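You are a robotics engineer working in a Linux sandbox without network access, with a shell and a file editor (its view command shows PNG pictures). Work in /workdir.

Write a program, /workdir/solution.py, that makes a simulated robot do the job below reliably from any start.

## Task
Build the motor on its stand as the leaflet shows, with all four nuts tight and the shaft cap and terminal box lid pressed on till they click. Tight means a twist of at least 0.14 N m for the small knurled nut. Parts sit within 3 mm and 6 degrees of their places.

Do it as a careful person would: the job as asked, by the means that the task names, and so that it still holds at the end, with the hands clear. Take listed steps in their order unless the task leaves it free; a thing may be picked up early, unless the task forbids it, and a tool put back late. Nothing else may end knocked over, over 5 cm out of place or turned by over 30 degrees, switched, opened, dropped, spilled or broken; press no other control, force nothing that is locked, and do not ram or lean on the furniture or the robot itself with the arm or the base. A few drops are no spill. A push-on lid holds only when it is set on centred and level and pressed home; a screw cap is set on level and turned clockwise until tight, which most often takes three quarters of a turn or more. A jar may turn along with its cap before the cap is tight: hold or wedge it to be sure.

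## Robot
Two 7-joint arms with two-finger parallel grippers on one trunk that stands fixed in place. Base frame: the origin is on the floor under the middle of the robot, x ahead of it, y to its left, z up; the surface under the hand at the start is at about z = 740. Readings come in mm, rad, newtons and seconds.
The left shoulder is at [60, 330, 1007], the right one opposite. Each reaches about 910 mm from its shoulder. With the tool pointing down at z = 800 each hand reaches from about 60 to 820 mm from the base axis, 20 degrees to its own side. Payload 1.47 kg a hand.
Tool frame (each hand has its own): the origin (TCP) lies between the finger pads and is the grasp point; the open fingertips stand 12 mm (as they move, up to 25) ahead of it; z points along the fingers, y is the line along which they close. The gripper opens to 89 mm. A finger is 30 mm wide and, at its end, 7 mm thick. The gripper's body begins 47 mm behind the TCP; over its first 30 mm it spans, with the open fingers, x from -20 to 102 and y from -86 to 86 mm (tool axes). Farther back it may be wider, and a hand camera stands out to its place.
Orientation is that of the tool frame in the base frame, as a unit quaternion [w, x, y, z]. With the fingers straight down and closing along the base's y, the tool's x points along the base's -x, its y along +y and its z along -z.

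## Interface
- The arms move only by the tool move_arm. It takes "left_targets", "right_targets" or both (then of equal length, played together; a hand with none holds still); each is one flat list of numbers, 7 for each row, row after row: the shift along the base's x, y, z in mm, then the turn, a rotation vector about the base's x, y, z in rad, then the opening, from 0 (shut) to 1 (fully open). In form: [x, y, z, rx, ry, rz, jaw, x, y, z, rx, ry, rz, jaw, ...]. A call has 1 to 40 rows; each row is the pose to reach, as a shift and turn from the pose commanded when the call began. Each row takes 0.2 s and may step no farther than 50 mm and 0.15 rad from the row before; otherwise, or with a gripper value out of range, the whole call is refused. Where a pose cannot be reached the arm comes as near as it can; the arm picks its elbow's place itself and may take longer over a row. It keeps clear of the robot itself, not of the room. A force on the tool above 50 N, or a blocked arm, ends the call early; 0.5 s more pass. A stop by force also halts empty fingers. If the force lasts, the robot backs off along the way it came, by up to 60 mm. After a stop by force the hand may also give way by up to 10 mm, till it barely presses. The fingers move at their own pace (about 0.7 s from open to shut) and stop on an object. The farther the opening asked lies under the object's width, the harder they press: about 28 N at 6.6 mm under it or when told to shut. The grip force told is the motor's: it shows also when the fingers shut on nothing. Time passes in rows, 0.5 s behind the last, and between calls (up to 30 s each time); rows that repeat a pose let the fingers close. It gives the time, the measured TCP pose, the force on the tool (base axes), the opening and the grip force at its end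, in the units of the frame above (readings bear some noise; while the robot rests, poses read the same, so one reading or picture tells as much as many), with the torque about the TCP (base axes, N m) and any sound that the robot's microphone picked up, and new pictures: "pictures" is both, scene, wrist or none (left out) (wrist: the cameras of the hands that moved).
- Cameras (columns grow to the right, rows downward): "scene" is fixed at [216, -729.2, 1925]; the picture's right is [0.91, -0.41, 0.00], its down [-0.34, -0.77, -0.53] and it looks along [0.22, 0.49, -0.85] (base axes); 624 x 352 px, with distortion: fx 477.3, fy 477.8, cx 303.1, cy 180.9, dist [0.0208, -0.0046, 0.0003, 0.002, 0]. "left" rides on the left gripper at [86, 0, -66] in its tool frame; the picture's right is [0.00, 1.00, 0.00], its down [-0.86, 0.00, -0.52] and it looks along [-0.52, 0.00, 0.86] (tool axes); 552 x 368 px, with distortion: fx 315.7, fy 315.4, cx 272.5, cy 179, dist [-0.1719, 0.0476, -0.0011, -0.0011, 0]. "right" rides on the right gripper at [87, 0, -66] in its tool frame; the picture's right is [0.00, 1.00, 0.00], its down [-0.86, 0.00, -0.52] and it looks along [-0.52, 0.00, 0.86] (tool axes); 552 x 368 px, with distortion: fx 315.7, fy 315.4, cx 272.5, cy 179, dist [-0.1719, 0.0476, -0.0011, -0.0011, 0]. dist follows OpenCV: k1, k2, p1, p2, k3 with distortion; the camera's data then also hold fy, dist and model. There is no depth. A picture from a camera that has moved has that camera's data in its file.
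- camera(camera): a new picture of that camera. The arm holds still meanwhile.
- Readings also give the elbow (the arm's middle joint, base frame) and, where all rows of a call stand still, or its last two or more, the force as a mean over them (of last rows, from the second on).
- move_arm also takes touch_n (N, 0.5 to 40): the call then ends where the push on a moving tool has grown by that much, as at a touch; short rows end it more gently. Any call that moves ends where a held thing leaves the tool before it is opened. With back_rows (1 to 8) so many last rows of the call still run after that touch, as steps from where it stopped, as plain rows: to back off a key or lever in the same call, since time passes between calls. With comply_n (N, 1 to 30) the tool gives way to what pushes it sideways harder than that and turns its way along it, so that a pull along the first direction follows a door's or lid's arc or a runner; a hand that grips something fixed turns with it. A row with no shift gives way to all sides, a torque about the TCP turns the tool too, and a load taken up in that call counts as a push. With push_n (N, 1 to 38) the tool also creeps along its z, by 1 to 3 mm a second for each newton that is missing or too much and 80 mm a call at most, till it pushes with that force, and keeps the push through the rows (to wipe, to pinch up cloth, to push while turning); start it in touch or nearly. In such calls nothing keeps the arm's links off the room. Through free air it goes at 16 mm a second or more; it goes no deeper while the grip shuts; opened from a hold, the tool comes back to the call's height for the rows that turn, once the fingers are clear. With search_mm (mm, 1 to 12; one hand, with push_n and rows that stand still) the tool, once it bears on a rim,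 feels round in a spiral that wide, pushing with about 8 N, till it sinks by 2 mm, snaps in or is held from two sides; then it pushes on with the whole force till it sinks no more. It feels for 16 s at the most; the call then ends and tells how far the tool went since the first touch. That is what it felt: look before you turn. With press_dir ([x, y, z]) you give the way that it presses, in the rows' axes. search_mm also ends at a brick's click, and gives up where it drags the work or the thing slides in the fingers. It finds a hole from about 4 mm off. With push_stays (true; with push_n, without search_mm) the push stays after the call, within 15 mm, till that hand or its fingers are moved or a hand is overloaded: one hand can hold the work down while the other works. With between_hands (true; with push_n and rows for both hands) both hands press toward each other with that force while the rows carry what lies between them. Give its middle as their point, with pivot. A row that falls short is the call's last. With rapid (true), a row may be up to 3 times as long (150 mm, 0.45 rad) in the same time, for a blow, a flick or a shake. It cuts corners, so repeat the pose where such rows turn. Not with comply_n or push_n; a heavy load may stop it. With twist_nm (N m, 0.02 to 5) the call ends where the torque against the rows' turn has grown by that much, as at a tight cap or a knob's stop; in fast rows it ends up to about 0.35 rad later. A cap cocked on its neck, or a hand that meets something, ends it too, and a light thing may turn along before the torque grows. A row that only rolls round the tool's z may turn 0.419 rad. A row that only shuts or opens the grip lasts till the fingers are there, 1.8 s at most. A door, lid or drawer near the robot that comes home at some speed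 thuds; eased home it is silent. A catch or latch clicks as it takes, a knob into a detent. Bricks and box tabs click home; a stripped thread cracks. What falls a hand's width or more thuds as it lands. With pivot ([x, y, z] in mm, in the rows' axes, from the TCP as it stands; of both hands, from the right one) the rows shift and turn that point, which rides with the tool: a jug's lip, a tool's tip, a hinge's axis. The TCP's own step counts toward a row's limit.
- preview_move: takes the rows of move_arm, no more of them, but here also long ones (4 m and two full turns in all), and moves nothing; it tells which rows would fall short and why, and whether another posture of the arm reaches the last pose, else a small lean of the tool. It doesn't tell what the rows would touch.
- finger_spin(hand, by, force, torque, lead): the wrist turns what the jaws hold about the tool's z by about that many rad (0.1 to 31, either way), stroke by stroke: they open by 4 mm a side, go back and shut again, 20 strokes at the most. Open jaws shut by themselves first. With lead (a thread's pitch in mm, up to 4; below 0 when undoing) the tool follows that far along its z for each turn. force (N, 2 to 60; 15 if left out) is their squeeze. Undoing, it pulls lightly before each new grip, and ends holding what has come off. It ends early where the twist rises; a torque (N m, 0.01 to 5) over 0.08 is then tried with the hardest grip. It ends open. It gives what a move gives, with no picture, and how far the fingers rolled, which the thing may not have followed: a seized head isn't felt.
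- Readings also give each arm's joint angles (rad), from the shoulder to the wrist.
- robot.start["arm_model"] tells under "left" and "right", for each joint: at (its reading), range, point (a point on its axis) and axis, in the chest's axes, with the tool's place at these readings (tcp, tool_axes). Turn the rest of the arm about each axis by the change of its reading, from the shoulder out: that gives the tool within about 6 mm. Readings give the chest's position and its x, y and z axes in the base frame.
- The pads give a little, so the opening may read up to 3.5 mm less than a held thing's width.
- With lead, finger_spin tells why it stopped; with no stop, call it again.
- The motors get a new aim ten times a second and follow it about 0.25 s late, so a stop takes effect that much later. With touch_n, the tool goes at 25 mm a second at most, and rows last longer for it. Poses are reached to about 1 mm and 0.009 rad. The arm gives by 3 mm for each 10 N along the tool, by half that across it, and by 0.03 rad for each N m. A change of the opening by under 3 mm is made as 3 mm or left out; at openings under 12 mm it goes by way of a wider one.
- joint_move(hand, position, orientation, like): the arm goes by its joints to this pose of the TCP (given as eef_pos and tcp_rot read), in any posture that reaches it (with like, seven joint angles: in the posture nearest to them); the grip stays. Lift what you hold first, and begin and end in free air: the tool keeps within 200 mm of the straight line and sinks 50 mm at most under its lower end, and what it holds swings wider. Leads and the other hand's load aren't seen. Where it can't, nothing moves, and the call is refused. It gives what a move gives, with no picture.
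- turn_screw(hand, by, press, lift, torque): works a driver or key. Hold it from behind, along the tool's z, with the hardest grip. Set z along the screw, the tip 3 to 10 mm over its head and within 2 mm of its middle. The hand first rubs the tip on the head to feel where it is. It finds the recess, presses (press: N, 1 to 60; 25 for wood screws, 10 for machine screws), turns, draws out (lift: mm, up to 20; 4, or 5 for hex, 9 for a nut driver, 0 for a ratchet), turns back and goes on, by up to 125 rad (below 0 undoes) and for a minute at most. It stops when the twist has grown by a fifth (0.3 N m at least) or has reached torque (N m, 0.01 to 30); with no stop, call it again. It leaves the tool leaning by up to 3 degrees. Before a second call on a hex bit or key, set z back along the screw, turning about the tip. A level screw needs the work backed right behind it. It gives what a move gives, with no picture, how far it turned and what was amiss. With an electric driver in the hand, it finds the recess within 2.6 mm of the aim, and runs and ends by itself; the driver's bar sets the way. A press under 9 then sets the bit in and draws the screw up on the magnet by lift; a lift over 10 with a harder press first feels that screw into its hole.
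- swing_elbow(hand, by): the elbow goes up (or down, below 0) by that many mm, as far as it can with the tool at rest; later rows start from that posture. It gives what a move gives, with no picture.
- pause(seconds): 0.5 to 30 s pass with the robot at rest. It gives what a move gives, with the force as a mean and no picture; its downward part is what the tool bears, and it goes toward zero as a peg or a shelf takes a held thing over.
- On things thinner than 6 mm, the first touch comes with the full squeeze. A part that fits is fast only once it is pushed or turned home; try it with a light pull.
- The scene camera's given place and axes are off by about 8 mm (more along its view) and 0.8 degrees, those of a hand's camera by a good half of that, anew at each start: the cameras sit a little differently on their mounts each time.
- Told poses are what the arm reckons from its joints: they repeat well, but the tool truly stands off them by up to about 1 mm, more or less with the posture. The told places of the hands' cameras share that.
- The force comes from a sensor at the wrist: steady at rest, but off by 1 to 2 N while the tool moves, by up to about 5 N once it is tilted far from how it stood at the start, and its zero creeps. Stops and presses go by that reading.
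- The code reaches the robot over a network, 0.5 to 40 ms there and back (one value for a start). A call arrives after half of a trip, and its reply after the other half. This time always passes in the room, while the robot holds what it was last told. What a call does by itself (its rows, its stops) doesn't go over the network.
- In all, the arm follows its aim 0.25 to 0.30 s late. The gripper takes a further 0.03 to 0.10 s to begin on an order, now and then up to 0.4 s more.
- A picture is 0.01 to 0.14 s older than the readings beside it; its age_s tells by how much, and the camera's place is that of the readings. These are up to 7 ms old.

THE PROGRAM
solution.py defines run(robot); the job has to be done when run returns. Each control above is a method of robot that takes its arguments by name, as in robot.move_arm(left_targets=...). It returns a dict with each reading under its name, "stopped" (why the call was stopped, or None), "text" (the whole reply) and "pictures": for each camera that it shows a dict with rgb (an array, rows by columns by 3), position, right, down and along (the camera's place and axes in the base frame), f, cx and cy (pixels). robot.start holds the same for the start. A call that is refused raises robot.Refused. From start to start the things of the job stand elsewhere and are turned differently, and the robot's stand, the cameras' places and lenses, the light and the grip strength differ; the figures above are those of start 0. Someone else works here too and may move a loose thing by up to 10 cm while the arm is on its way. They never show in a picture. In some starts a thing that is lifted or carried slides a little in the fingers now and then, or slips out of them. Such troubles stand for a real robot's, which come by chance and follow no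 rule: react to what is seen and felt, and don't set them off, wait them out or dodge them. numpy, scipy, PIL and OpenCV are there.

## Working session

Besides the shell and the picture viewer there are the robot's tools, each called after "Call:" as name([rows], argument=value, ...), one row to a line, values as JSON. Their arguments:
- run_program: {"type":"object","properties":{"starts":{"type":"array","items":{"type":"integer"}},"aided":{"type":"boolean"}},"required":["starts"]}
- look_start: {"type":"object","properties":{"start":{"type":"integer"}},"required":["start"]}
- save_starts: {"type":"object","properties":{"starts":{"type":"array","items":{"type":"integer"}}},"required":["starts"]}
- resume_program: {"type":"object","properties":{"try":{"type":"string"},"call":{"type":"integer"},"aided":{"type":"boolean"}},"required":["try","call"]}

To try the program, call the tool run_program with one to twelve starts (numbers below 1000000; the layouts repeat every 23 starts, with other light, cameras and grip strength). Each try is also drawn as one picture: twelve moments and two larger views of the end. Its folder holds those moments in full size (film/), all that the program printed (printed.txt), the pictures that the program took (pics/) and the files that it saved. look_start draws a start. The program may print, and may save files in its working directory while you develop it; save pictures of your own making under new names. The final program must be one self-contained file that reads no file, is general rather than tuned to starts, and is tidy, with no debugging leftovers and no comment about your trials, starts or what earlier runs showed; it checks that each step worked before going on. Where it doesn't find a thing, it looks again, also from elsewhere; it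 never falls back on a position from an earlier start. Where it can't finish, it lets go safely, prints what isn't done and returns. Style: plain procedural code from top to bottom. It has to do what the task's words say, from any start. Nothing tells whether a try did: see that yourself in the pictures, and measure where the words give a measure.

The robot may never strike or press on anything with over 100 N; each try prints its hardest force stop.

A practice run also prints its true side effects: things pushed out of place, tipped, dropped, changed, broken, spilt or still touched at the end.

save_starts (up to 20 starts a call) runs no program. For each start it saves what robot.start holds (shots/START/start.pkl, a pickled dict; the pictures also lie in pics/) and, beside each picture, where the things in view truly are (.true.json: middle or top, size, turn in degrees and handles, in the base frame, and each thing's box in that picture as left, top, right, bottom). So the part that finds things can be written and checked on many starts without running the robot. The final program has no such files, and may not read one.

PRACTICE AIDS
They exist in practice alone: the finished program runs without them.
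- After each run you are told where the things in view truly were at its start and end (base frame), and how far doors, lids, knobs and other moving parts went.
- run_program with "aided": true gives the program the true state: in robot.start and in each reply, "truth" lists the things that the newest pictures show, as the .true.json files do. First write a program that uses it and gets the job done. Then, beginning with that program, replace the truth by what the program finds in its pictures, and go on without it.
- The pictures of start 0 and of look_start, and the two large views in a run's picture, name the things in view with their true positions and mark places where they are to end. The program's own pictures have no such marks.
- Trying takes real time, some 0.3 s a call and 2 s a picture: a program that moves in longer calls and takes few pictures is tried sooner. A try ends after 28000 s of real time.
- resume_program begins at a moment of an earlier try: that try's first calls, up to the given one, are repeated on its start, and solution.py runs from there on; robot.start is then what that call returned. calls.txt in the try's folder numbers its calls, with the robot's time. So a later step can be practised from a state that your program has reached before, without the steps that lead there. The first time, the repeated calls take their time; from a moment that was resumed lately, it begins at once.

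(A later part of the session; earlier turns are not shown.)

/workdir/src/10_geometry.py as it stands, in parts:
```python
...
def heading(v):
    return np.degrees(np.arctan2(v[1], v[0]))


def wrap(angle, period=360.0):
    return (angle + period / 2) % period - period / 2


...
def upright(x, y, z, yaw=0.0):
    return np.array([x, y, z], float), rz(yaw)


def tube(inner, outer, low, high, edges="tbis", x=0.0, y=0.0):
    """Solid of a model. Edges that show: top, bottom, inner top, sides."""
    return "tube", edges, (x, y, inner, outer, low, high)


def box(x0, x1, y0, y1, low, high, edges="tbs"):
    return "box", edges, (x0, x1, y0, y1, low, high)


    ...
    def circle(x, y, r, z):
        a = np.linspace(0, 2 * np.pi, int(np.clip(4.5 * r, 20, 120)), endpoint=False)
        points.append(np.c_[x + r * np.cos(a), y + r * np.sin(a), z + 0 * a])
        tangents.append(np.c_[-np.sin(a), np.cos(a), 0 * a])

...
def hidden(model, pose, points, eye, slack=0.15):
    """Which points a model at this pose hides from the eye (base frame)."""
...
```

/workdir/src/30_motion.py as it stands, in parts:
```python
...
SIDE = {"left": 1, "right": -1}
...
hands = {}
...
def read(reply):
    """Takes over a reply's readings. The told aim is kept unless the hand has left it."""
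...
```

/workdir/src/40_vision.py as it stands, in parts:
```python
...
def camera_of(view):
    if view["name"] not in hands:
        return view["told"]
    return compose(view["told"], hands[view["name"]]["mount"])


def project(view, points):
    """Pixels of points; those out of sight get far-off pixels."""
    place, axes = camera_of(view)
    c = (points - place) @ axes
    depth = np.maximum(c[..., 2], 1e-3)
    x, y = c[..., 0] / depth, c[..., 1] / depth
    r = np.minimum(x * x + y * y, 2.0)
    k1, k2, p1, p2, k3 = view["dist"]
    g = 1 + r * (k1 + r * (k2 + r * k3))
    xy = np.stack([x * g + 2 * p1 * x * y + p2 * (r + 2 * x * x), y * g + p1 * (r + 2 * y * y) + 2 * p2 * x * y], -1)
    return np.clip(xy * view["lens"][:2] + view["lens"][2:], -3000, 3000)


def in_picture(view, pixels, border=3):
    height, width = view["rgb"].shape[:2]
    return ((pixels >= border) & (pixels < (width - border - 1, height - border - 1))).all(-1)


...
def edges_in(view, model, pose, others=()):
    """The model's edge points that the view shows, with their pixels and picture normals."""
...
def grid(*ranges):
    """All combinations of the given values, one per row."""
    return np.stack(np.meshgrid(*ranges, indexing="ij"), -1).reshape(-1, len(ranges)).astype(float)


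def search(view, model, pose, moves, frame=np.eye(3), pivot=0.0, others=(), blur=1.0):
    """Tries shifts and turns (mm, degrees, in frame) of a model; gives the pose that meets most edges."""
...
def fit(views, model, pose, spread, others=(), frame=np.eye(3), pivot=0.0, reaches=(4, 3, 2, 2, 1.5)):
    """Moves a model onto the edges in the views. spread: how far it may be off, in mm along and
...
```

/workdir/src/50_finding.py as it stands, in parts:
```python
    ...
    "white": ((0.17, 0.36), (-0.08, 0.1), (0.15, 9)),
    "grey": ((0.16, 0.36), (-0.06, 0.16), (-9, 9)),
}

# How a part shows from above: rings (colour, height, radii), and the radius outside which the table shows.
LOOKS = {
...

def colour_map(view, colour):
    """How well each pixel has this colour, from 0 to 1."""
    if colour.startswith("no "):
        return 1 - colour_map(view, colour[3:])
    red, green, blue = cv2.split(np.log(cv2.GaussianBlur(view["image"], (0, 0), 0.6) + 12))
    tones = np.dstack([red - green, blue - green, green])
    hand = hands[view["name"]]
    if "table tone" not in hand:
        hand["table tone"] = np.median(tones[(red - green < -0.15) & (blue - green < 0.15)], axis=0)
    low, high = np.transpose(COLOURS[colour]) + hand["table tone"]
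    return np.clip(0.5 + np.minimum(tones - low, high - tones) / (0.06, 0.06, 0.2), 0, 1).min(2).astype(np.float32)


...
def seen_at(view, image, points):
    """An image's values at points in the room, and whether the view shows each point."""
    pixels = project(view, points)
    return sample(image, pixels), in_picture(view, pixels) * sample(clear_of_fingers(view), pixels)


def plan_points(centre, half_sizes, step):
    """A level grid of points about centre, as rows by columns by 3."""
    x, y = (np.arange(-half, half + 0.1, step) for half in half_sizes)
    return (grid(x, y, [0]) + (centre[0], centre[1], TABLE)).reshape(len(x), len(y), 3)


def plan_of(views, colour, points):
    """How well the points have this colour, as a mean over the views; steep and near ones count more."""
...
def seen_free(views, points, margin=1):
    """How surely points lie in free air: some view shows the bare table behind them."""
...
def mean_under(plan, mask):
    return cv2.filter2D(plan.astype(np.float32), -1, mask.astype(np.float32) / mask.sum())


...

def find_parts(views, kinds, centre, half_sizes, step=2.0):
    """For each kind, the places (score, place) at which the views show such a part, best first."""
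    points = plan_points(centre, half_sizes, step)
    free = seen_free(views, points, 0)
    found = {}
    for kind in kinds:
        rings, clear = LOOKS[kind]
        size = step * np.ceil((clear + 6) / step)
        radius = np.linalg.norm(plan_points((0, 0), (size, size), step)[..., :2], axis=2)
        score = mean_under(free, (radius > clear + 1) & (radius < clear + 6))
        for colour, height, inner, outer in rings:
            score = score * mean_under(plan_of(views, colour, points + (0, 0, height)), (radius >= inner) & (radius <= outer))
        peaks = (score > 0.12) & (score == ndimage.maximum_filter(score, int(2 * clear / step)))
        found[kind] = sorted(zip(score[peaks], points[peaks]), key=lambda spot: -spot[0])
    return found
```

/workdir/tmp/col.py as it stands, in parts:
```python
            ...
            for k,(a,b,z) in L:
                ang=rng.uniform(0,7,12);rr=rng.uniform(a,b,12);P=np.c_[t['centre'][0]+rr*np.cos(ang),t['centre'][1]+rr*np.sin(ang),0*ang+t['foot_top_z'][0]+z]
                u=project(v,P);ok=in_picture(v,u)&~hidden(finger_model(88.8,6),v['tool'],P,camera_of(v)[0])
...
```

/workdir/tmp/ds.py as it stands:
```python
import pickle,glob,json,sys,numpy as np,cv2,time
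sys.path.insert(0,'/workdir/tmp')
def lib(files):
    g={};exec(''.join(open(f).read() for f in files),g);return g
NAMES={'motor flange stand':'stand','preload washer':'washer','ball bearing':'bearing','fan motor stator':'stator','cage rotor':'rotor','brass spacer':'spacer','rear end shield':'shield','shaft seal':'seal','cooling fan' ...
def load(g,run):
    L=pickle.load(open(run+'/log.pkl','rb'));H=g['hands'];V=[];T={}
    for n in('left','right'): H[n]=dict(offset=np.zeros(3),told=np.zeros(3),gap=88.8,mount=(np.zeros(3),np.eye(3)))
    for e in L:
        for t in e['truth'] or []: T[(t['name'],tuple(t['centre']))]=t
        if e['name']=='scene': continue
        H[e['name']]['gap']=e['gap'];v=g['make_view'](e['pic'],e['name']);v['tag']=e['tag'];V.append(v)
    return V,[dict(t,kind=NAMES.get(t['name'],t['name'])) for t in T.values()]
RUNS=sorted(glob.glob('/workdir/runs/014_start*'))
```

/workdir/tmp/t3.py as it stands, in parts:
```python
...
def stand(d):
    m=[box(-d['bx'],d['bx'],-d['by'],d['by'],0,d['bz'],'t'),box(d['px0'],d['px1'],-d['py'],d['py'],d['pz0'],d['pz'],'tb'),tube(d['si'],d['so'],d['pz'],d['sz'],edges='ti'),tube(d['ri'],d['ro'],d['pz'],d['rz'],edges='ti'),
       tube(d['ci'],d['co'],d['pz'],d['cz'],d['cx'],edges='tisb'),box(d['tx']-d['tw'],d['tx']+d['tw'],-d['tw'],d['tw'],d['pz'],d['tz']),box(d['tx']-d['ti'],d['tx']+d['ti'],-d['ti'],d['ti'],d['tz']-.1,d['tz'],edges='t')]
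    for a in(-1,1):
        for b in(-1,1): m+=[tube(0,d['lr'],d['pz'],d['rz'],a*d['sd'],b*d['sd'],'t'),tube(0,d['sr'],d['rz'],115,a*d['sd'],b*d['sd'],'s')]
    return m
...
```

```bash
cd /workdir/src; cat > 00_head.py <<'E'
"""Builds the fan motor on its stand in the order of the leaflet.

The hand cameras find the parts and are calibrated on the stand. Each part is measured
where it lies, again in the fingers, set in by touch, and checked before the next one.
Lengths are in mm and angles in degrees; a part's frame has its origin under its middle.
"""
from collections import namedtuple

import cv2
import numpy as np
from scipy import ndimage
from scipy.spatial.transform import Rotation

E
cat > 20_models.py <<'E'
# ---------------------------------------------------------------- the things of the job

TABLE = 740.0
STUDS = [(32.1, 32.1), (-32.1, -32.1), (32.1, -32.1), (-32.1, 32.1)]
CUP_X, BOX_X = -69.25, 78.3

MODEL = {
    "stand": [box(-100, 100, -65, 65, 0, 11, "t"), box(-94.3, 104.2, -46.1, 46.1, 40.4, 48, "tb"),
              tube(15.15, 20, 48, 58, "ti"), tube(36.5, 41.05, 48, 64.1, "ti"),
              tube(15.25, 18.35, 48, 71.4, x=CUP_X), box(56, 100.6, -22.3, 22.3, 48, 76.2),
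              box(57.8, 98.8, -20.5, 20.5, 76.1, 76.2, "t")]
             + [tube(0, 8, 48, 64.1, "t", x, y) for x, y in STUDS]
             + [tube(0, 2.7, 64.1, 117, "s", x, y) for x, y in STUDS],
    "washer": [tube(9.5, 14.4, 0, 2, "ti")],
    "washer rest": [box(-30, 30, -24, 24, -18, -10, "t"), box(-6.8, 6.8, -20, 20, -10, 0, "t")],
    "bearing": [tube(4.95, 15, 0, 8.9, "ti"), tube(7.7, 12.6, 8.89, 8.9, "ti")],
    "stator": [tube(22.5, 41.2, 12.3, 32.2, "tbs"), tube(23.8, 34.9, 32.2, 40, "ti"), tube(25, 33.5, 40, 43, ""),
               tube(25, 34, 0, 12.3, "")] + [tube(3.5, 9.05, 12.3, 32.2, "tbis", x, y) for x, y in STUDS],
    "rotor": [tube(0, 5, 0, 41, ""), tube(0, 21.4, 41, 67.3, "tbs"), tube(0, 6.85, 67.3, 76, "s"),
              tube(0, 4.9, 76, 106, "s"), tube(0, 4.05, 106, 145, "s")],
    "rotor holder": [tube(0, 56, -9, 41, "")],
    "spacer": [tube(5.55, 8.4, 0, 8, "tis")],
    "shield": [tube(0, 40.9, 0, 25, "tbs"), tube(5.5, 19.25, 25, 35.3)]
              + [tube(3.45, 9, 0, 24.8, "tbis", x, y) for x, y in STUDS],
    "nut": [tube(3, 10.3, 10.3, 21), tube(0, 5.35, 0, 10.3, "")],
    "seal": [tube(5, 10.35, 0, 8)],
    "fan": [tube(0, 39.5, 0, 3, "t"), tube(4, 10.9, 3, 24.2, "tis")],
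    "cap": [tube(0, 9, 0, 13.3, "tbs"), tube(0, 7.4, 13.3, 15, "t")],
    "lid": [box(-22.6, 22.6, -22.6, 22.6, 6, 15.5), box(-20, 20, -20, 20, 0, 6, "")],
    "capacitor": [tube(0, 15.1, 0, 55.2, "tbs"), tube(0, 15.1, 36.2, 46, "tb"), tube(0, 7, 55.2, 63, "")],
}

# What a part lies on, if not on the table, and how high its foot is there.
SUPPORT = {"washer": ("washer rest", 18.0), "rotor": ("rotor holder", 9.0)}
SQUARE = ("stator", "shield", "lid")

# radius, height: its size. width, tips: the fingers' gap on it and their tips' height over its foot.
# squeeze: how far the fingers close under that gap. pitch: the most that the hand may slant when setting it in.
Part = namedtuple("Part", "radius height width tips squeeze pitch")
PARTS = {
    "stator": Part(50, 43, 82.0, 15.0, 15, 0),
    "shield": Part(50, 35, 38.5, 27.0, 15, 0),
    "rotor": Part(45, 146, 8.0, 115.0, 15, 20),
    "fan": Part(40, 24, 21.8, 14.0, 15, 0),
    "washer": Part(30, 2, 28.8, -1.0, 15, 10),
    "lid": Part(28, 16, 45.2, 7.5, 15, 10),
    "bearing": Part(15, 9, 30.0, 4.0, 15, 0),
    "capacitor": Part(15, 63, 30.2, 42.0, 15, 10),
    "nut": Part(10, 21, 20.6, 12.0, 15, 0),
    "cap": Part(9, 15, 18.0, 3.0, 15, 0),
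    "seal": Part(10, 8, 20.7, 1.5, 4, 0),
    "spacer": Part(8, 8, 16.8, 1.5, 15, 0),
}

# The leaflet's steps. x, y, seat: where the part's foot ends, in the stand's frame. hover: the foot's
# height for lining up. caught: its height once it is surely in. push: in N. yaws: of the hand against the stand.
Step = namedtuple("Step", "kind x y seat hover caught push yaws")
QUARTERS, ANY = range(0, 360, 90), range(0, 360, 15)
STEPS = [
    Step("washer", 0, 0, 48, 70, 63, 4, QUARTERS),
    Step("bearing", 0, 0, 50, 70, 56.5, 5, QUARTERS),
    Step("stator", 0, 0, 52, 122, 55, 8, (0, 180)),
    Step("rotor", 0, 0, 17, 103, 32, 8, ANY),
    Step("spacer", 0, 0, 97, 174, 103, 5, ANY),
    Step("bearing", 0, 0, 105, 174, 109, 6, ANY),
    Step("shield", 0, 0, 84, 170, 86.5, 10, QUARTERS),
    *[Step("nut", x, y, 107.5, 127, 116.3, 4, ()) for x, y in STUDS],
    Step("seal", 0, 0, 119.3, 174, 121, 8, ANY),
    Step("fan", 0, 0, 130, 172, 133, 10, ANY),
    Step("cap", 0, 0, 154.5, 173, 158, 8, ANY),
    Step("lid", BOX_X, 0, 70, 88, 74.5, 8, (180,)),
    Step("capacitor", CUP_X, 0, 48, 83, 54, 8, (-15, 0, 15)),
]


E
python3 - <<'E'
import re
s=open('50_finding.py').read()
a=s.index('# How a part shows from above');b=s.index('def colour_map')
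s=s[:a]+'''# How a part shows from above: rings (colour, height over its foot, radii), and the radius outside which the table shows.
LOOKS = {
    "stator": ([("red", 42, 26, 33), ("no red", 42, 0, 18)], 54),
    "shield": ([("blue", 25, 10, 38)], 54),
    "rotor": ([("grey", 67, 9, 19), ("wood", 41, 30, 38)], 58),
    "fan": ([("white", 6, 0, 36)], 41),
    "washer": ([("dark", 2, 10.5, 13.5), ("wood", -8, 17, 23)], 40),
    "lid": ([("dark", 15.5, 0, 20)], 33),
    "bearing": ([("red", 9, 8.5, 12), ("no red", 9, 0, 4.5)], 16),
    "capacitor": ([("white", 55, 0, 13)], 17),
    "nut": ([("brass", 21, 4.5, 9)], 12),
    "cap": ([("red", 15, 0, 7)], 11),
    "seal": ([("dark", 8, 6, 9.5)], 12),
    "spacer": ([("brass", 8, 6, 8), ("no brass", 8, 0, 3.5)], 10),
}


'''+s[b:]
a=s.index('def find_parts')
s=s[:a]+'''def spots_of(views, kind, points):
    """The places among a level grid of points at which the views show such a part: (score, foot), best first."""
    rings, clear = LOOKS[kind]
    step = points[0, 1, 1] - points[0, 0, 1]
    size = step * np.ceil((clear + 6) / step)
    radius = np.linalg.norm(plan_points((0, 0), (size, size), step)[..., :2], axis=2)
    score = mean_under(seen_free(views, points, 0), (radius > clear + 1) & (radius < clear + 6))
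    feet = points + (0, 0, SUPPORT.get(kind, (None, 0))[1])
    for colour, height, inner, outer in rings:
        plan = plan_of(views, colour, feet + (0, 0, height))
        if not colour.startswith("no "):
            plan = plan * (1 - seen_free(views, feet + (0, 0, height)))
        score = score * mean_under(plan, (radius >= inner) & (radius <= outer))
    peaks = (score > 0.1) & (score == ndimage.maximum_filter(score, int(2 * clear / step)))
    return sorted(zip(score[peaks], feet[peaks]), key=lambda spot: -spot[0])


'''
s=s.replace('''    red, green, blue = cv2.split(np.log(cv2.GaussianBlur(view["image"], (0, 0), 0.6) + 12))''','''    red, green, blue = cv2.split(np.log(cv2.GaussianBlur(view["image"], (0, 0), 0.6) + 12))''')
open('50_finding.py','w').write(s)
E
cat > ../tmp/det.py <<'E'
from ds import *
np.set_printoptions(suppress=True,precision=2,linewidth=170)
g=lib(sorted(glob.glob('/workdir/src/[0-5]*.py')));globals().update({k:v for k,v in g.items() if not k.startswith('__')})
M=pickle.load(open('/workdir/tmp/mounts.pkl','rb'))
for r in RUNS[int(sys.argv[1])::2]:
    V,T=load(g,r);S=M[r]['S'];t0=time.time();txt=''
    for n in SIDE: hands[n]['mount']=M[r][n]
    P=plan_points(S[0]-(30,0,0),(350,560),2.0);taken=[]
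    for k in LOOKS:
        L=[(s,p) for s,p in spots_of(V,k,P) if not (abs((p-S[0])@S[1])[:2]<(110,75)).all() and all(np.linalg.norm((p-q)[:2])>rr+PARTS[k].radius-3 for q,rr in taken)]
        tr=[t for t in T if t['kind']==k];n={'nut':4,'bearing':2}.get(k,1);taken+=[(p,PARTS[k].radius) for s,p in L[:n]]
        d=[min([np.linalg.norm((p-t['centre'])[:2]) for t in tr] or [-1]) for s,p in L]
        txt+=f" {k[:5]} "+','.join(f"{s*100:.0f}"+('' if 0<=e<3.5 else '?' if e<0 else f'({e:.0f})') for (s,p),e in zip(L[:n],d))+'|'+(f"{L[n][0]*100:.0f}" if len(L)>n else '')
    print(r[-2:],round(time.time()-t0),txt,flush=True)
E
cd ../tmp; (python3 det.py 0 > d0.txt & python3 det.py 1 > d1.txt; wait); sort d0.txt d1.txt
```

```text
23 31  stato 81|38 shiel 97|10 rotor 82| fan 95|40 washe 70| lid 100|40 beari 93,91|36 capac 100|99 nut 99,88,85,84|52 cap 99|63 seal 95|52 space 23(12)|23
24 31  stato 65|39 shiel 100| rotor 86| fan 95|40 washe 66| lid 100|34 beari 93,79|28 capac 100|100 nut 99,98,86,85|20 cap 94|66 seal 98|41 space 51|22
25 26  stato 76|43 shiel 100|10 rotor 89| fan 92|39 washe 45| lid 100|42 beari 94,78|24 capac 100(493)|99 nut 100,99,85,75|15 cap 92|61 seal 96|64 space 22|20
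26 26  stato 80|39 shiel 100| rotor 68| fan 97|39 washe 36| lid 86(5)|33 beari 92,85|31 capac 88|87 nut 100,100,99,91|33 cap 93|73 seal 97|41 space 56|23
27 25  stato 71|38 shiel 99|11 rotor 85| fan 86|40 washe 50| lid 95|36 beari 94,85|35 capac 100|84 nut 99,98,90,89|16 cap 92|59 seal 95|54 space 37|20
28 25  stato 71(4)|19 shiel 99| rotor 53| fan 81|74 washe 57| lid 99|33 beari 95,89|23 capac 100(162)|100 nut 89,86,81,78|33 cap 73| seal 98|48 space 47|22
29 24  stato 74| shiel 100| rotor 75| fan 91|52 washe 60| lid 100|33 beari 96,93|22 capac 100(98)|100 nut 100,100,99,77|20 cap 93| seal 95|37 space 46|19
30 24  stato 79|46 shiel 100| rotor 83| fan 87|43 washe 49| lid 100|36 beari 97,94|36 capac 100|98 nut 100,100,100,85|19 cap 87|67 seal 98|53 space 22(13)|22
31 24  stato 74|24 shiel 90(5)| rotor 60| fan 86(4)|39 washe 54| lid 100?|28 beari 95,92|23 capac 100(217)|100 nut 100,100,100,100|25 cap 72(12)| seal 99|30 space 37|21
32 24  stato 82|40 shiel 88(8)|10 rotor 85| fan 96|39 washe 54| lid 97|45 beari 98,77|24 capac 100|93 nut 100,100,99,80|31 cap 95|63 seal 95|66 space 63|19
33 24  stato 80|44 shiel 98| rotor 90| fan 94|73 washe 53| lid 100?|44 beari 86,84|25 capac 100(205)|100 nut 100,100,99,68|26 cap 79|58 seal 95|55 space 22(12)|21
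34 25  stato 77|15 shiel 99| rotor 91| fan 85(4)|71 washe 65| lid 86?|35 beari 98,93|22 capac 100(433)|100 nut 100,96,68,67|50 cap 100| seal 92|33 space 39|16
```

```bash
cd /workdir/tmp; cat > det2.py <<'E'
from ds import *
np.set_printoptions(suppress=True,precision=2,linewidth=170)
g=lib(sorted(glob.glob('/workdir/src/[0-5]*.py')));globals().update({k:v for k,v in g.items() if not k.startswith('__')})
M=pickle.load(open('/workdir/tmp/mounts.pkl','rb'));rows=[]
def crops(V,p,h,n=8):
    out=[]
    for v in sorted(V,key=lambda v:np.linalg.norm(camera_of(v)[0]-p)):
        u=project(v,p[None])[0]
        if in_picture(v,u):
            c=cv2.getRectSubPix(v['rgb'][:,:,::-1].copy(),(2*h,2*h),tuple(map(float,u)));c=cv2.resize(c,(150,150),interpolation=cv2.INTER_CUBIC);cv2.circle(c,(75,75),2,(255,0,255),-1);out.append(c)
    out=out[:n]+[np.zeros((150,150,3),np.uint8)]*(n-len(out[:n]));return np.hstack(out)
for i,k in((0,'spacer'),(2,'spacer'),(7,'spacer'),(10,'spacer'),(2,'capacitor'),(5,'capacitor'),(11,'capacitor')):
    r=RUNS[i];V,T=load(g,r);S=M[r]['S']
    for n in SIDE: hands[n]['mount']=M[r][n]
    t=[t for t in T if t['kind']==k][0];p=np.r_[t['centre'][:2],748.]
    if k=='capacitor':
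        L=spots_of(V,k,plan_points(S[0]-(30,0,0),(350,560),2.0));print(r[-2:],t['centre'],[(round(s,2),*q[:2].round()) for s,q in L[:5]]);p=L[0][1]+(0,0,55)
    rows.append(crops(V,p,20 if k=='spacer' else 50))
cv2.imwrite('a.png',np.vstack(rows))
E
python3 det2.py | sed 's/np.float..//g'
```

```text
25 [716.0, 65.0, 771.0] [((1.0), (744.0), (557.0)), ((0.99), (718.0), (67.0)), ((0.98), (780.0), (37.0)), ((0.95), (788.0), (-129.0)), ((0.9), (786.0), (-19.0))]
28 [633.0, -164.0, 771.0] [((1.0), (772.0), (-81.0)), ((1.0), (772.0), (-79.0)), ((1.0), (772.0), (-77.0)), ((1.0), (774.0), (-89.0)), ((1.0), (774.0), (-87.0))]
34 [656.0, 461.0, 771.0] [((1.0), (730.0), (35.0)), ((1.0), (730.0), (37.0)), ((1.0), (730.0), (39.0)), ((1.0), (730.0), (41.0)), ((1.0), (730.0), (43.0))]
```

View /workdir/tmp/a.png

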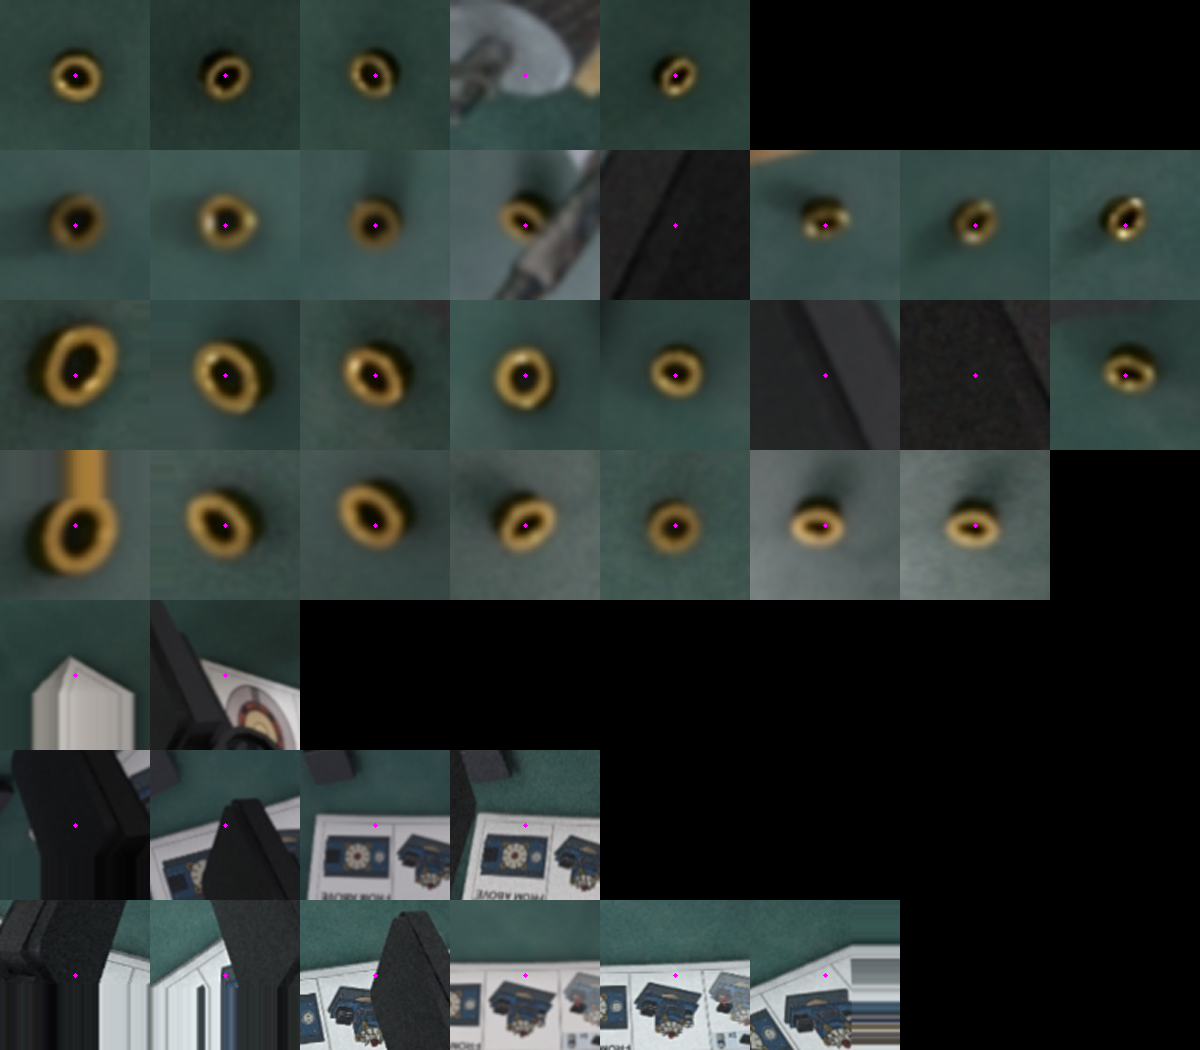

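```bash
cd /workdir/src; python3 - <<'E'
s=open('50_finding.py').read()
s=s.replace('''    "grey": ((0.16, 0.36), (-0.06, 0.16), (-9, 9)),
''','''    "grey": ((0.16, 0.36), (-0.06, 0.16), (-9, 9)),
    "shade": ((-9, 9), (-9, 9), (-9, -0.25)),
''')
s=s.replace('''("no brass", 8, 0, 3.5)''','''("shade", 8, 0, 3)''')
a=s.index('def spots_of')
s=s[:a]+'''def spots_of(views, kind, points, free):
    """The places among a level grid of points at which the views show such a part: (score, foot), best first.
    free tells at which of the points the bare table shows."""
    rings, clear = LOOKS[kind]
    step = points[0, 1, 1] - points[0, 0, 1]
    size = step * np.ceil((clear + 6) / step)
    radius = np.linalg.norm(plan_points((0, 0), (size, size), step)[..., :2], axis=2)
    feet = points + (0, 0, SUPPORT.get(kind, (None, 0))[1])
    _, height, inner, outer = rings[0]
    score = mean_under(1 - seen_free(views, feet + (0, 0, height / 2)), (radius >= inner) & (radius <= outer))
    score *= mean_under(free, (radius > clear + 1) & (radius < clear + 6))
    for colour, height, inner, outer in rings:
        score *= mean_under(plan_of(views, colour, feet + (0, 0, height)), (radius >= inner) & (radius <= outer))
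    peaks = (score > 0.1) & (score == ndimage.maximum_filter(score, int(2 * clear / step)))
    return sorted(zip(score[peaks], feet[peaks]), key=lambda spot: -spot[0])


'''
open('50_finding.py','w').write(s)
s=open('40_vision.py').read()
s=s.replace('''    c = (points - place) @ axes
''','''    c = (points - place) @ axes
''')
open('40_vision.py','w').write(s)
E
cd ../tmp; sed -i 's/taken=\[\]$/taken=[];free=seen_free(V,P,0)/; s/spots_of(V,k,P)/spots_of(V,k,P,free)/' det.py;  (python3 det.py 0 > d0.txt & python3 det.py 1 > d1.txt; wait); sort d0.txt d1.txt
```

```text
23 21  stato 81|24 shiel 97|10 rotor 82| fan 95|39 washe 70| lid 100|37 beari 93,91|36 capac 100|63 nut 99,88,85,84|52 cap 99|60 seal 94|49 space 83|
24 22  stato 65|20 shiel 100| rotor 87| fan 95|40 washe 66| lid 100|33 beari 93,79|28 capac 100|64 nut 99,98,86,85|44 cap 94|65 seal 98|33 space 97|
25 18  stato 76|33 shiel 100|10 rotor 89| fan 92|38 washe 45| lid 100|40 beari 93,75|21 capac 99|65 nut 100,99,85,74|49 cap 92|57 seal 96|63 space 81|
26 18  stato 80|21 shiel 100| rotor 68| fan 97|38 washe 36| lid 85|30 beari 92,85|31 capac 88|61 nut 100,100,99,91|63 cap 93|60 seal 97|39 space 91|11
27 16  stato 71|27 shiel 99|11 rotor 85| fan 86|39 washe 50| lid 95|34 beari 94,85|34 capac 100|58 nut 99,98,90,88|28 cap 92|54 seal 94|54 space 75|
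28 16  stato 71(4)| shiel 99| rotor 53| fan 81|67 washe 57| lid 99|33 beari 95,89| capac 100|79 nut 89,86,81,78|52 cap 73| seal 97|32 space 91|
29 15  stato 74| shiel 100| rotor 75| fan 91|40 washe 60| lid 100|32 beari 96,93| capac 100(275)|100 nut 100,100,99,77|44 cap 93| seal 94|36 space 97|
30 16  stato 79|30 shiel 100| rotor 83| fan 87|43 washe 49| lid 100|33 beari 97,94|36 capac 100|63 nut 100,100,100,85|49 cap 87|65 seal 98|53 space 92|
31 16  stato 74| shiel 90(5)| rotor 60| fan 86(4)|38 washe 54| lid 100?|27 beari 95,92|10 capac 100|77 nut 100,100,100,100|42 cap 72(12)| seal 99|28 space 98|
32 16  stato 82|27 shiel 88(8)|10 rotor 85| fan 96|38 washe 54| lid 96(4)|41 beari 98,77|18 capac 100|55 nut 100,100,99,80|48 cap 95|59 seal 95|61 space 94|
33 17  stato 80|36 shiel 98| rotor 90| fan 94|72 washe 53| lid 100?|40 beari 86,84|22 capac 98(233)|81 nut 99,99,98,68|35 cap 79|53 seal 95|55 space 61|
34 17  stato 77| shiel 99| rotor 91| fan 85(4)|62 washe 65| lid 86?|34 beari 98,93| capac 74(406)|74 nut 100,96,68,67|60 cap 100| seal 91|33 space 95|
```

```bash
cd /workdir/tmp; python3 - <<'E'
s=open('det2.py').read()
a=s.index('for i,k in')
s=s[:a]+'''for i,k in((6,'capacitor'),(10,'capacitor'),(11,'capacitor'),(8,'cap'),(9,'shield')):
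    r=RUNS[i];V,T=load(g,r);S=M[r]['S']
    for n in SIDE: hands[n]['mount']=M[r][n]
    t=[t for t in T if t['kind']==k][0];p=np.r_[t['centre'][:2],740.+LOOKS[k][0][0][1]]
    P=plan_points(S[0]-(30,0,0),(350,560),2.0);L=spots_of(V,k,P,seen_free(V,P,0));print(r[-2:],t['centre'],[(round(s,2),*q[:2].round()) for s,q in L[:5]])
    rows.append(crops(V,p,50))
    if k=='capacitor': rows.append(crops(V,L[0][1]+(0,0,55),50))
cv2.imwrite('a.png',np.vstack(rows))
'''
open('det2.py','w').write(s)
E
python3 det2.py | sed 's/np.float..//g'
```

```text
29 [734.0, -119.0, 771.0] [((1.0), (803.0), (147.0)), ((1.0), (811.0), (145.0)), ((0.99), (811.0), (243.0)), ((0.99), (803.0), (95.0)), ((0.85), (737.0), (-119.0))]
33 [661.0, 280.0, 771.0] [((0.98), (748.0), (496.0)), ((0.81), (660.0), (516.0)), ((0.74), (662.0), (284.0)), ((0.63), (696.0), (-14.0)), ((0.59), (702.0), (-64.0))]
34 [656.0, 461.0, 771.0] [((0.74), (742.0), (65.0)), ((0.74), (740.0), (135.0)), ((0.73), (658.0), (461.0)), ((0.73), (742.0), (211.0)), ((0.59), (664.0), (-205.0))]
31 [804.0, -259.0, 747.0] [((0.72), (795.0), (-252.0)), ((0.56), (625.0), (370.0)), ((0.54), (619.0), (356.0)), ((0.53), (535.0), (370.0)), ((0.5), (535.0), (354.0))]
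32 [603.0, -326.0, 757.0] [((0.88), (609.0), (-331.0)), ((0.4), (399.0), (63.0)), ((0.32), (403.0), (-49.0)), ((0.1), (643.0), (-145.0))]
```

View /workdir/tmp/a.png

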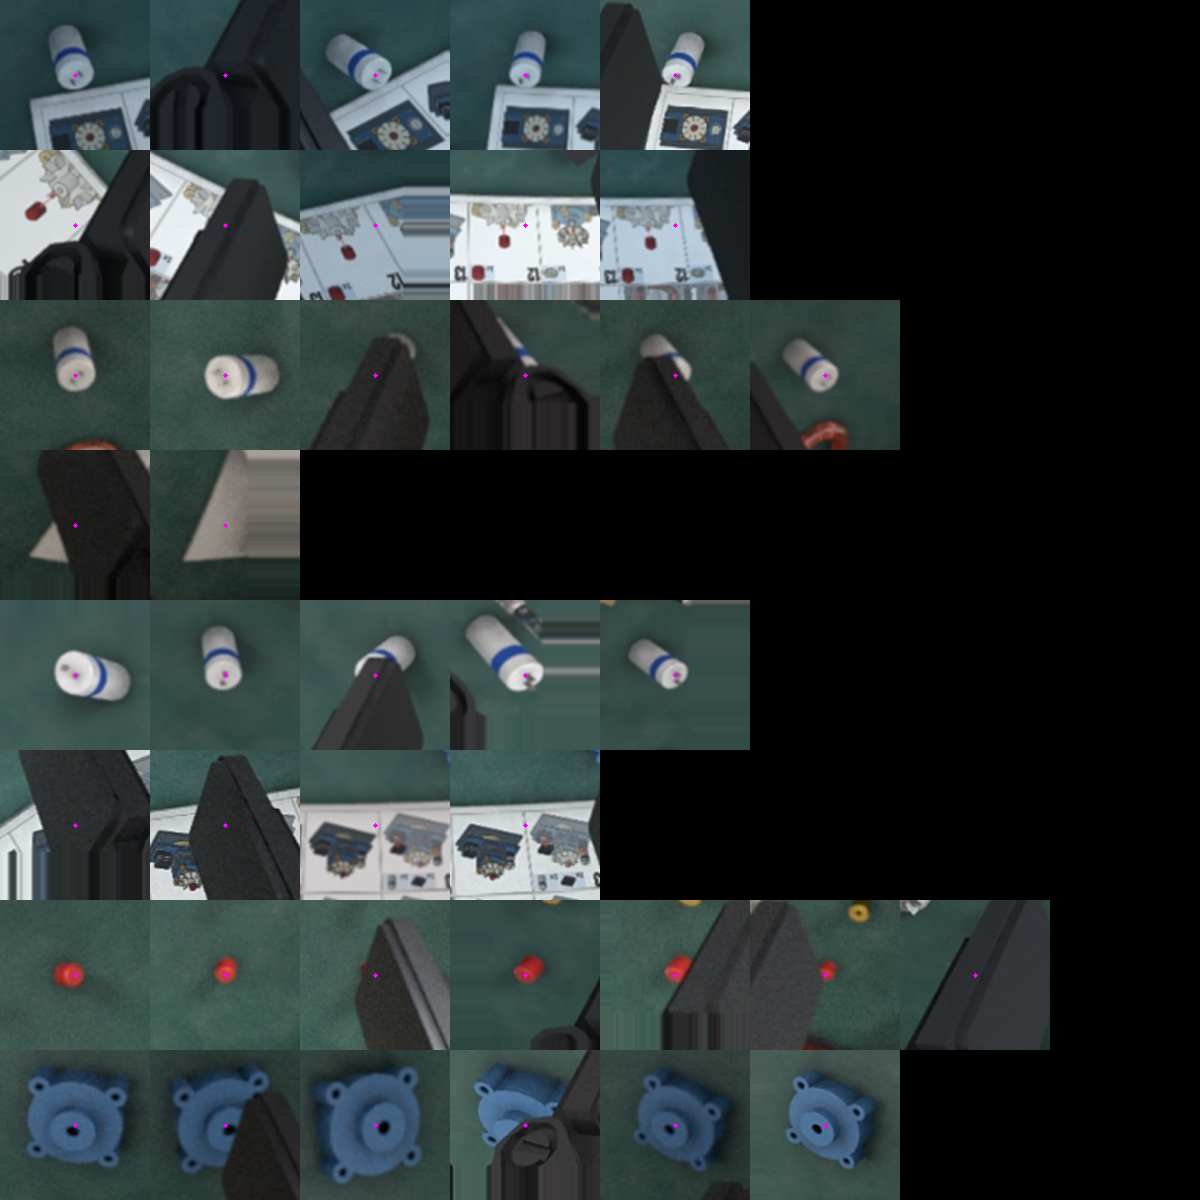

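```bash
cd /workdir/src; python3 - <<'E'
s=open('50_finding.py').read()
s=s.replace('''"capacitor": ([("white", 55, 0, 13)], 17),''','''"capacitor": ([("white", 55, 0, 13), ("blue", 41, 14, 17)], 17),''')
s+='''def colour_share(view, kind, pose, others=()):
    """How well the view has a part's colours at this pose, from 0 to 1."""
    angles, eye, share = np.linspace(0, 2 * np.pi, 48), camera_of(view)[0], 1.0
    for index, (colour, height, inner, outer) in enumerate(LOOKS[kind][0]):
        if height < 0 or colour == "wood":
            continue
        ring = np.c_[np.cos(angles), np.sin(angles), 0 * angles] * (0.3 * inner + 0.7 * outer) + (0, 0, height)
        points = ring @ pose[1].T + pose[0]
        value, shown = seen_at(view, colour_map(view, colour), points)
        for model, place in [*others, (MODEL[kind], pose)]:
            shown = shown * ~hidden(model, place, points, eye, 1.2)
        if index == 0 or shown.sum() > 8:
            share *= (value * shown).sum() / max(shown.sum(), 10)
    return share


def lying_model(kind, pose):
    """A loose part's model, with its support if it is on one."""
    raised = kind in SUPPORT and pose[0][2] > TABLE + 5
    return MODEL[kind] + (MODEL[SUPPORT[kind][0]] if raised else [])


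def locate(view, kind, pose, within, turns):
    """Fits a loose part up to within mm and turns degrees from pose. Gives its pose and how well it fits."""
    model, turned = lying_model(kind, pose), kind in SQUARE or kind == "washer"
    for size, angle in ((within, turns * turned), (within / 4, turns * turned / 10)):
        steps, yaws = np.linspace(-size, size, 17), np.arange(-angle, angle + 0.1, max(angle / 12, 1))
        scale = view["lens"][0] / np.linalg.norm(camera_of(view)[0] - pose[0])
        pose = search(view, model, pose, grid(steps, steps, [0], [0], [0], yaws), blur=max(0.7, scale * size / 16))
    pose, share = fit([view], model, pose, (2, 2, 0, 0, 0, 2 * turned), reaches=(3, 2, 1.5))
    return pose, share * colour_share(view, kind, pose)


def best_views(views, kind, foot):
    """The views that show most of a part at this place, and from nearest, first."""
    points = grid(*[(-PARTS[kind].radius - 8, 0, PARTS[kind].radius + 8)] * 2, [PARTS[kind].height / 2]) + foot

    def merit(view):
        ray = camera_of(view)[0] - foot
        return seen_at(view, view["image"], points)[1].mean() ** 3 * ray[2] / (ray @ ray)

    return sorted(views, key=merit, reverse=True)


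'''
open('50_finding.py','w').write(s)
E
cat > ../tmp/det.py <<'E'
from ds import *
np.set_printoptions(suppress=True,precision=2,linewidth=170)
g=lib(sorted(glob.glob('/workdir/src/[0-5]*.py')));globals().update({k:v for k,v in g.items() if not k.startswith('__')})
M=pickle.load(open('/workdir/tmp/mounts.pkl','rb'))
for r in RUNS[int(sys.argv[1])::2]:
    V,T=load(g,r);S=M[r]['S'];t0=time.time();txt=''
    for n in SIDE: hands[n]['mount']=M[r][n]
    P=plan_points(S[0]-(30,0,0),(350,560),2.0);taken=[];free=seen_free(V,P,0)
    for k in LOOKS:
        L=[(s,p) for s,p in spots_of(V,k,P,free) if not (abs((p-S[0])@S[1])[:2]<(110,75)).all() and all(np.linalg.norm((p-q)[:2])>rr+PARTS[k].radius-3 for q,rr in taken)]
        tr=[t for t in T if t['kind']==k];n={'nut':4,'bearing':2}.get(k,1);taken+=[(p,PARTS[k].radius) for s,p in L[:n]];txt+=f" {k[:4]}"
        for i,(s,p) in enumerate(L[:n+1]):
            pose,q=max((locate(v,k,upright(*p),14,90 if k=='washer' else 45) for v in best_views(V,k,p)[:2]),key=lambda a:a[1])
            e=min([np.linalg.norm((pose[0]-t['centre'])[:2]) for t in tr] or [-1])
            txt+=(' ' if i<n else '|')+f"{s*100:.0f}/{q*100:.0f}"+('' if 0<=e<3.5 or i==n else '?' if e<0 else f'({e:.0f})')
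            if i==0 and k in('stator','shield','washer'):
                t=[t for t in T if t['kind']==k.replace('washer','washer rest')]
                if t:
                    d=wrap(heading(pose[1][:,0])-t[0]['yaw'],180 if k=='washer' else 90)
                    if abs(d)>2: txt+=f"<{d:.0f}>"
    print(r[-2:],round(time.time()-t0),txt,flush=True)
E
cd ../tmp; export OMP_NUM_THREADS=1; (python3 det.py 0 > d0.txt & python3 det.py 1 > d1.txt; wait); sort d0.txt d1.txt
```

```text
23 24  stat 81/70|24/11 shie 97/85|10/10 roto 82/64(4) fan 95/88|39/29 wash 70/89 lid 100/52|37/31 bear 93/100 91/100|36/0 capa 18/55 nut 99/89 88/90 85/87 84/90|52/24 cap 99/90|60/52 seal 94/90|49/17 spac 83/87
24 23  stat 65/56|20/3 shie 100/89 roto 87/73 fan 95/86|40/34 wash 66/44<73> lid 100/58|33/47 bear 93/99 79/84|28/9 capa 22/5 nut 99/100 98/92 86/91 85/89|44/24 cap 94/65|65/38 seal 98/93|33/27 spac 97/97
25 21  stat 76/54|33/3 shie 100/89|10/11 roto 89/56 fan 92/91|38/35 wash 45/20 lid 100/41|40/1 bear 93/59 75/56|21/14 capa 25/62 nut 100/99 99/90 85/93 74/22|49/21 cap 92/85|57/41 seal 96/78|63/11 spac 81/71
26 22  stat 80/57|21/4 shie 100/88 roto 68/66 fan 97/76|38/26 wash 36/27 lid 85/56|30/49 bear 92/73 85/65|31/25 capa 18/30 nut 100/86 100/89 99/92 91/83|63/24 cap 93/81|60/11 seal 97/83|39/10 spac 91/96|11/0
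27 20  stat 71/59|27/4 shie 99/93|11/15 roto 85/71 fan 86/95|39/39 wash 50/42<71> lid 95/52|34/0 bear 94/96 85/69|34/4 capa 20/2 nut 99/100 98/94 90/87 88/96|28/23 cap 92/76|54/50 seal 94/86|54/10 spac 75/81
28 19  stat 71/60 shie 99/90 roto 53/59 fan 81/86|67/22 wash 57/38 lid 99/65|33/16 bear 95/85 89/87 capa 23/12 nut 89/92 86/90 81/93 78/93|52/21 cap 73/86 seal 97/74|32/15 spac 91/94
29 20  stat 74/69 shie 100/83 roto 75/71(4) fan 91/72|40/32 wash 60/19<-72> lid 100/60|32/12 bear 96/86 93/86 capa 30/57|13/5 nut 100/94 100/90 99/100 77/86|44/25 cap 93/72 seal 94/63|36/26 spac 97/100
30 21  stat 79/68|30/4 shie 100/84 roto 83/70 fan 87/80|43/36 wash 49/26<-70> lid 100/51|33/1 bear 97/88 94/90|36/0 capa 21/4 nut 100/92 100/94 100/90 85/83|49/26 cap 87/79|65/48 seal 98/74|53/11 spac 92/75
31 20  stat 74/67 shie 90/74 roto 60/68 fan 86/68|38/26 wash 54/84 lid 100/73?|27/34 bear 95/69 92/85|10/0 capa 21/54 nut 100/83 100/89 100/86 100/97|42/38 cap 72/82 seal 99/65|28/36 spac 98/79
32 23  stat 82/70|27/5 shie 88/78|10/5 roto 85/73 fan 96/84|38/37 wash 54/47<69> lid 96/47|41/19 bear 98/97 77/98|18/39 capa 22/45 nut 100/90 100/91 99/100 80/91|48/26 cap 95/89|59/49 seal 95/91|61/20 spac 94/99
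33 21  stat 80/61|36/5 shie 98/79 roto 90/55 fan 94/66|72/43 wash 53/44 lid 100/49?|40/18 bear 86/87 84/51|22/2 capa 19/45 nut 99/82 99/89 98/86 68/97|35/24 cap 79/83|53/47 seal 95/54|55/10 spac 61/71
34 20  stat 77/67 shie 99/84 roto 91/61 fan 85/82|62/25 wash 65/42 lid 86/76?|34/17 bear 98/94 93/94 capa 25/55 nut 100/91 96/95 68/91 67/86|60/27 cap 100/75 seal 91/89|33/9 spac 95/94
```

```bash
cd /workdir/tmp; cat > det3.py <<'E'
from ds import *
np.set_printoptions(suppress=True,precision=2,linewidth=170)
g=lib(sorted(glob.glob('/workdir/src/[0-5]*.py')));globals().update({k:v for k,v in g.items() if not k.startswith('__')})
M=pickle.load(open('/workdir/tmp/mounts.pkl','rb'));rows=[]
def crop(v,model,pose,h=55,sc=250):
    u=project(v,pose[0][None]+[0,0,15])[0];c=cv2.getRectSubPix(v['rgb'][:,:,::-1].copy(),(2*h,2*h),tuple(map(float,u)));c=cv2.resize(c,(sc,sc),interpolation=cv2.INTER_CUBIC)
    for q in edges_in(v,model,pose)[1]: cv2.circle(c,tuple(int(t) for t in((q-u+h)*sc/2/h-.5)*16),9,(0,255,255),-1,cv2.LINE_AA,4)
    return c
out=[]
for i,k in((1,'washer'),(2,'washer'),(4,'washer'),(6,'washer'),(0,'washer'),(5,'washer'),(1,'capacitor'),(4,'capacitor'),(7,'capacitor')):
    r=RUNS[i];V,T=load(g,r);S=M[r]['S']
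    for n in SIDE: hands[n]['mount']=M[r][n]
    t=[t for t in T if t['kind']==k][0];p=np.r_[t['centre'][:2],t['foot_top_z'][0]]
    print([ (t['yaw'],t['size'],t['centre']) for t in T if t['kind'].startswith(k)])
    for v in best_views(V,k,p)[:2]:
        pose,q=locate(v,k,upright(*p),14,90);print(k,round(q,2),round(colour_share(v,k,pose),2),heading(pose[1][:,0]));out.append(crop(v,lying_model(k,pose),pose))
cv2.imwrite('a.png',np.vstack([np.hstack(out[i:i+6]) for i in range(0,18,6)]))
E
python3 det3.py
```

```text
[(-83.0, [29.0, 28.0, 2.0], [409.0, 127.0, 759.0]), (-83.0, [60.0, 48.0, 18.0], [409.0, 127.0, 749.0])]
washer 0.39 0.89 -10.317189617844953
washer 0.43 0.99 -9.983694432506255
[(-81.0, [29.0, 28.0, 2.0], [458.0, 184.0, 759.0])]
washer 0.19 0.43 -10.158226657416122
washer 0.11 0.25 -9.278327366164177
[(-88.0, [29.0, 28.0, 2.0], [461.0, 245.0, 759.0]), (-88.0, [60.0, 48.0, 18.0], [461.0, 245.0, 749.0])]
washer 0.4 0.86 -17.243410762438234
washer 0.36 0.75 -17.116406686969057
[(-96.0, [29.0, 28.0, 2.0], [418.0, 206.0, 759.0]), (-96.0, [60.0, 48.0, 18.0], [418.0, 206.0, 749.0])]
washer 0.37 0.84 15.718719454588504
washer 0.2 0.46 12.34820373254392
[(-65.0, [29.0, 28.0, 2.0], [364.0, 53.0, 759.0])]
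washer 0.76 0.85 -64.54748843872815
washer 0.9 0.95 -64.74775312325677
[(-95.0, [29.0, 28.0, 2.0], [437.0, 203.0, 759.0])]
washer 0.37 0.85 18.236720579847617
washer 0.39 0.88 12.805784718881055
[(-79.0, [30.0, 30.0, 63.0], [665.0, 235.0, 771.0])]
capacitor 0.03 0.03 0.0
capacitor 0.0 0.0 0.0
[(-118.0, [30.0, 30.0, 63.0], [660.0, 190.0, 771.0])]
capacitor 0.0 0.0 0.0
capacitor 0.01 0.02 0.0
[(125.0, [30.0, 30.0, 63.0], [710.0, 145.0, 771.0])]
capacitor 0.0 0.0 0.0
capacitor 0.06 0.07 0.0
```

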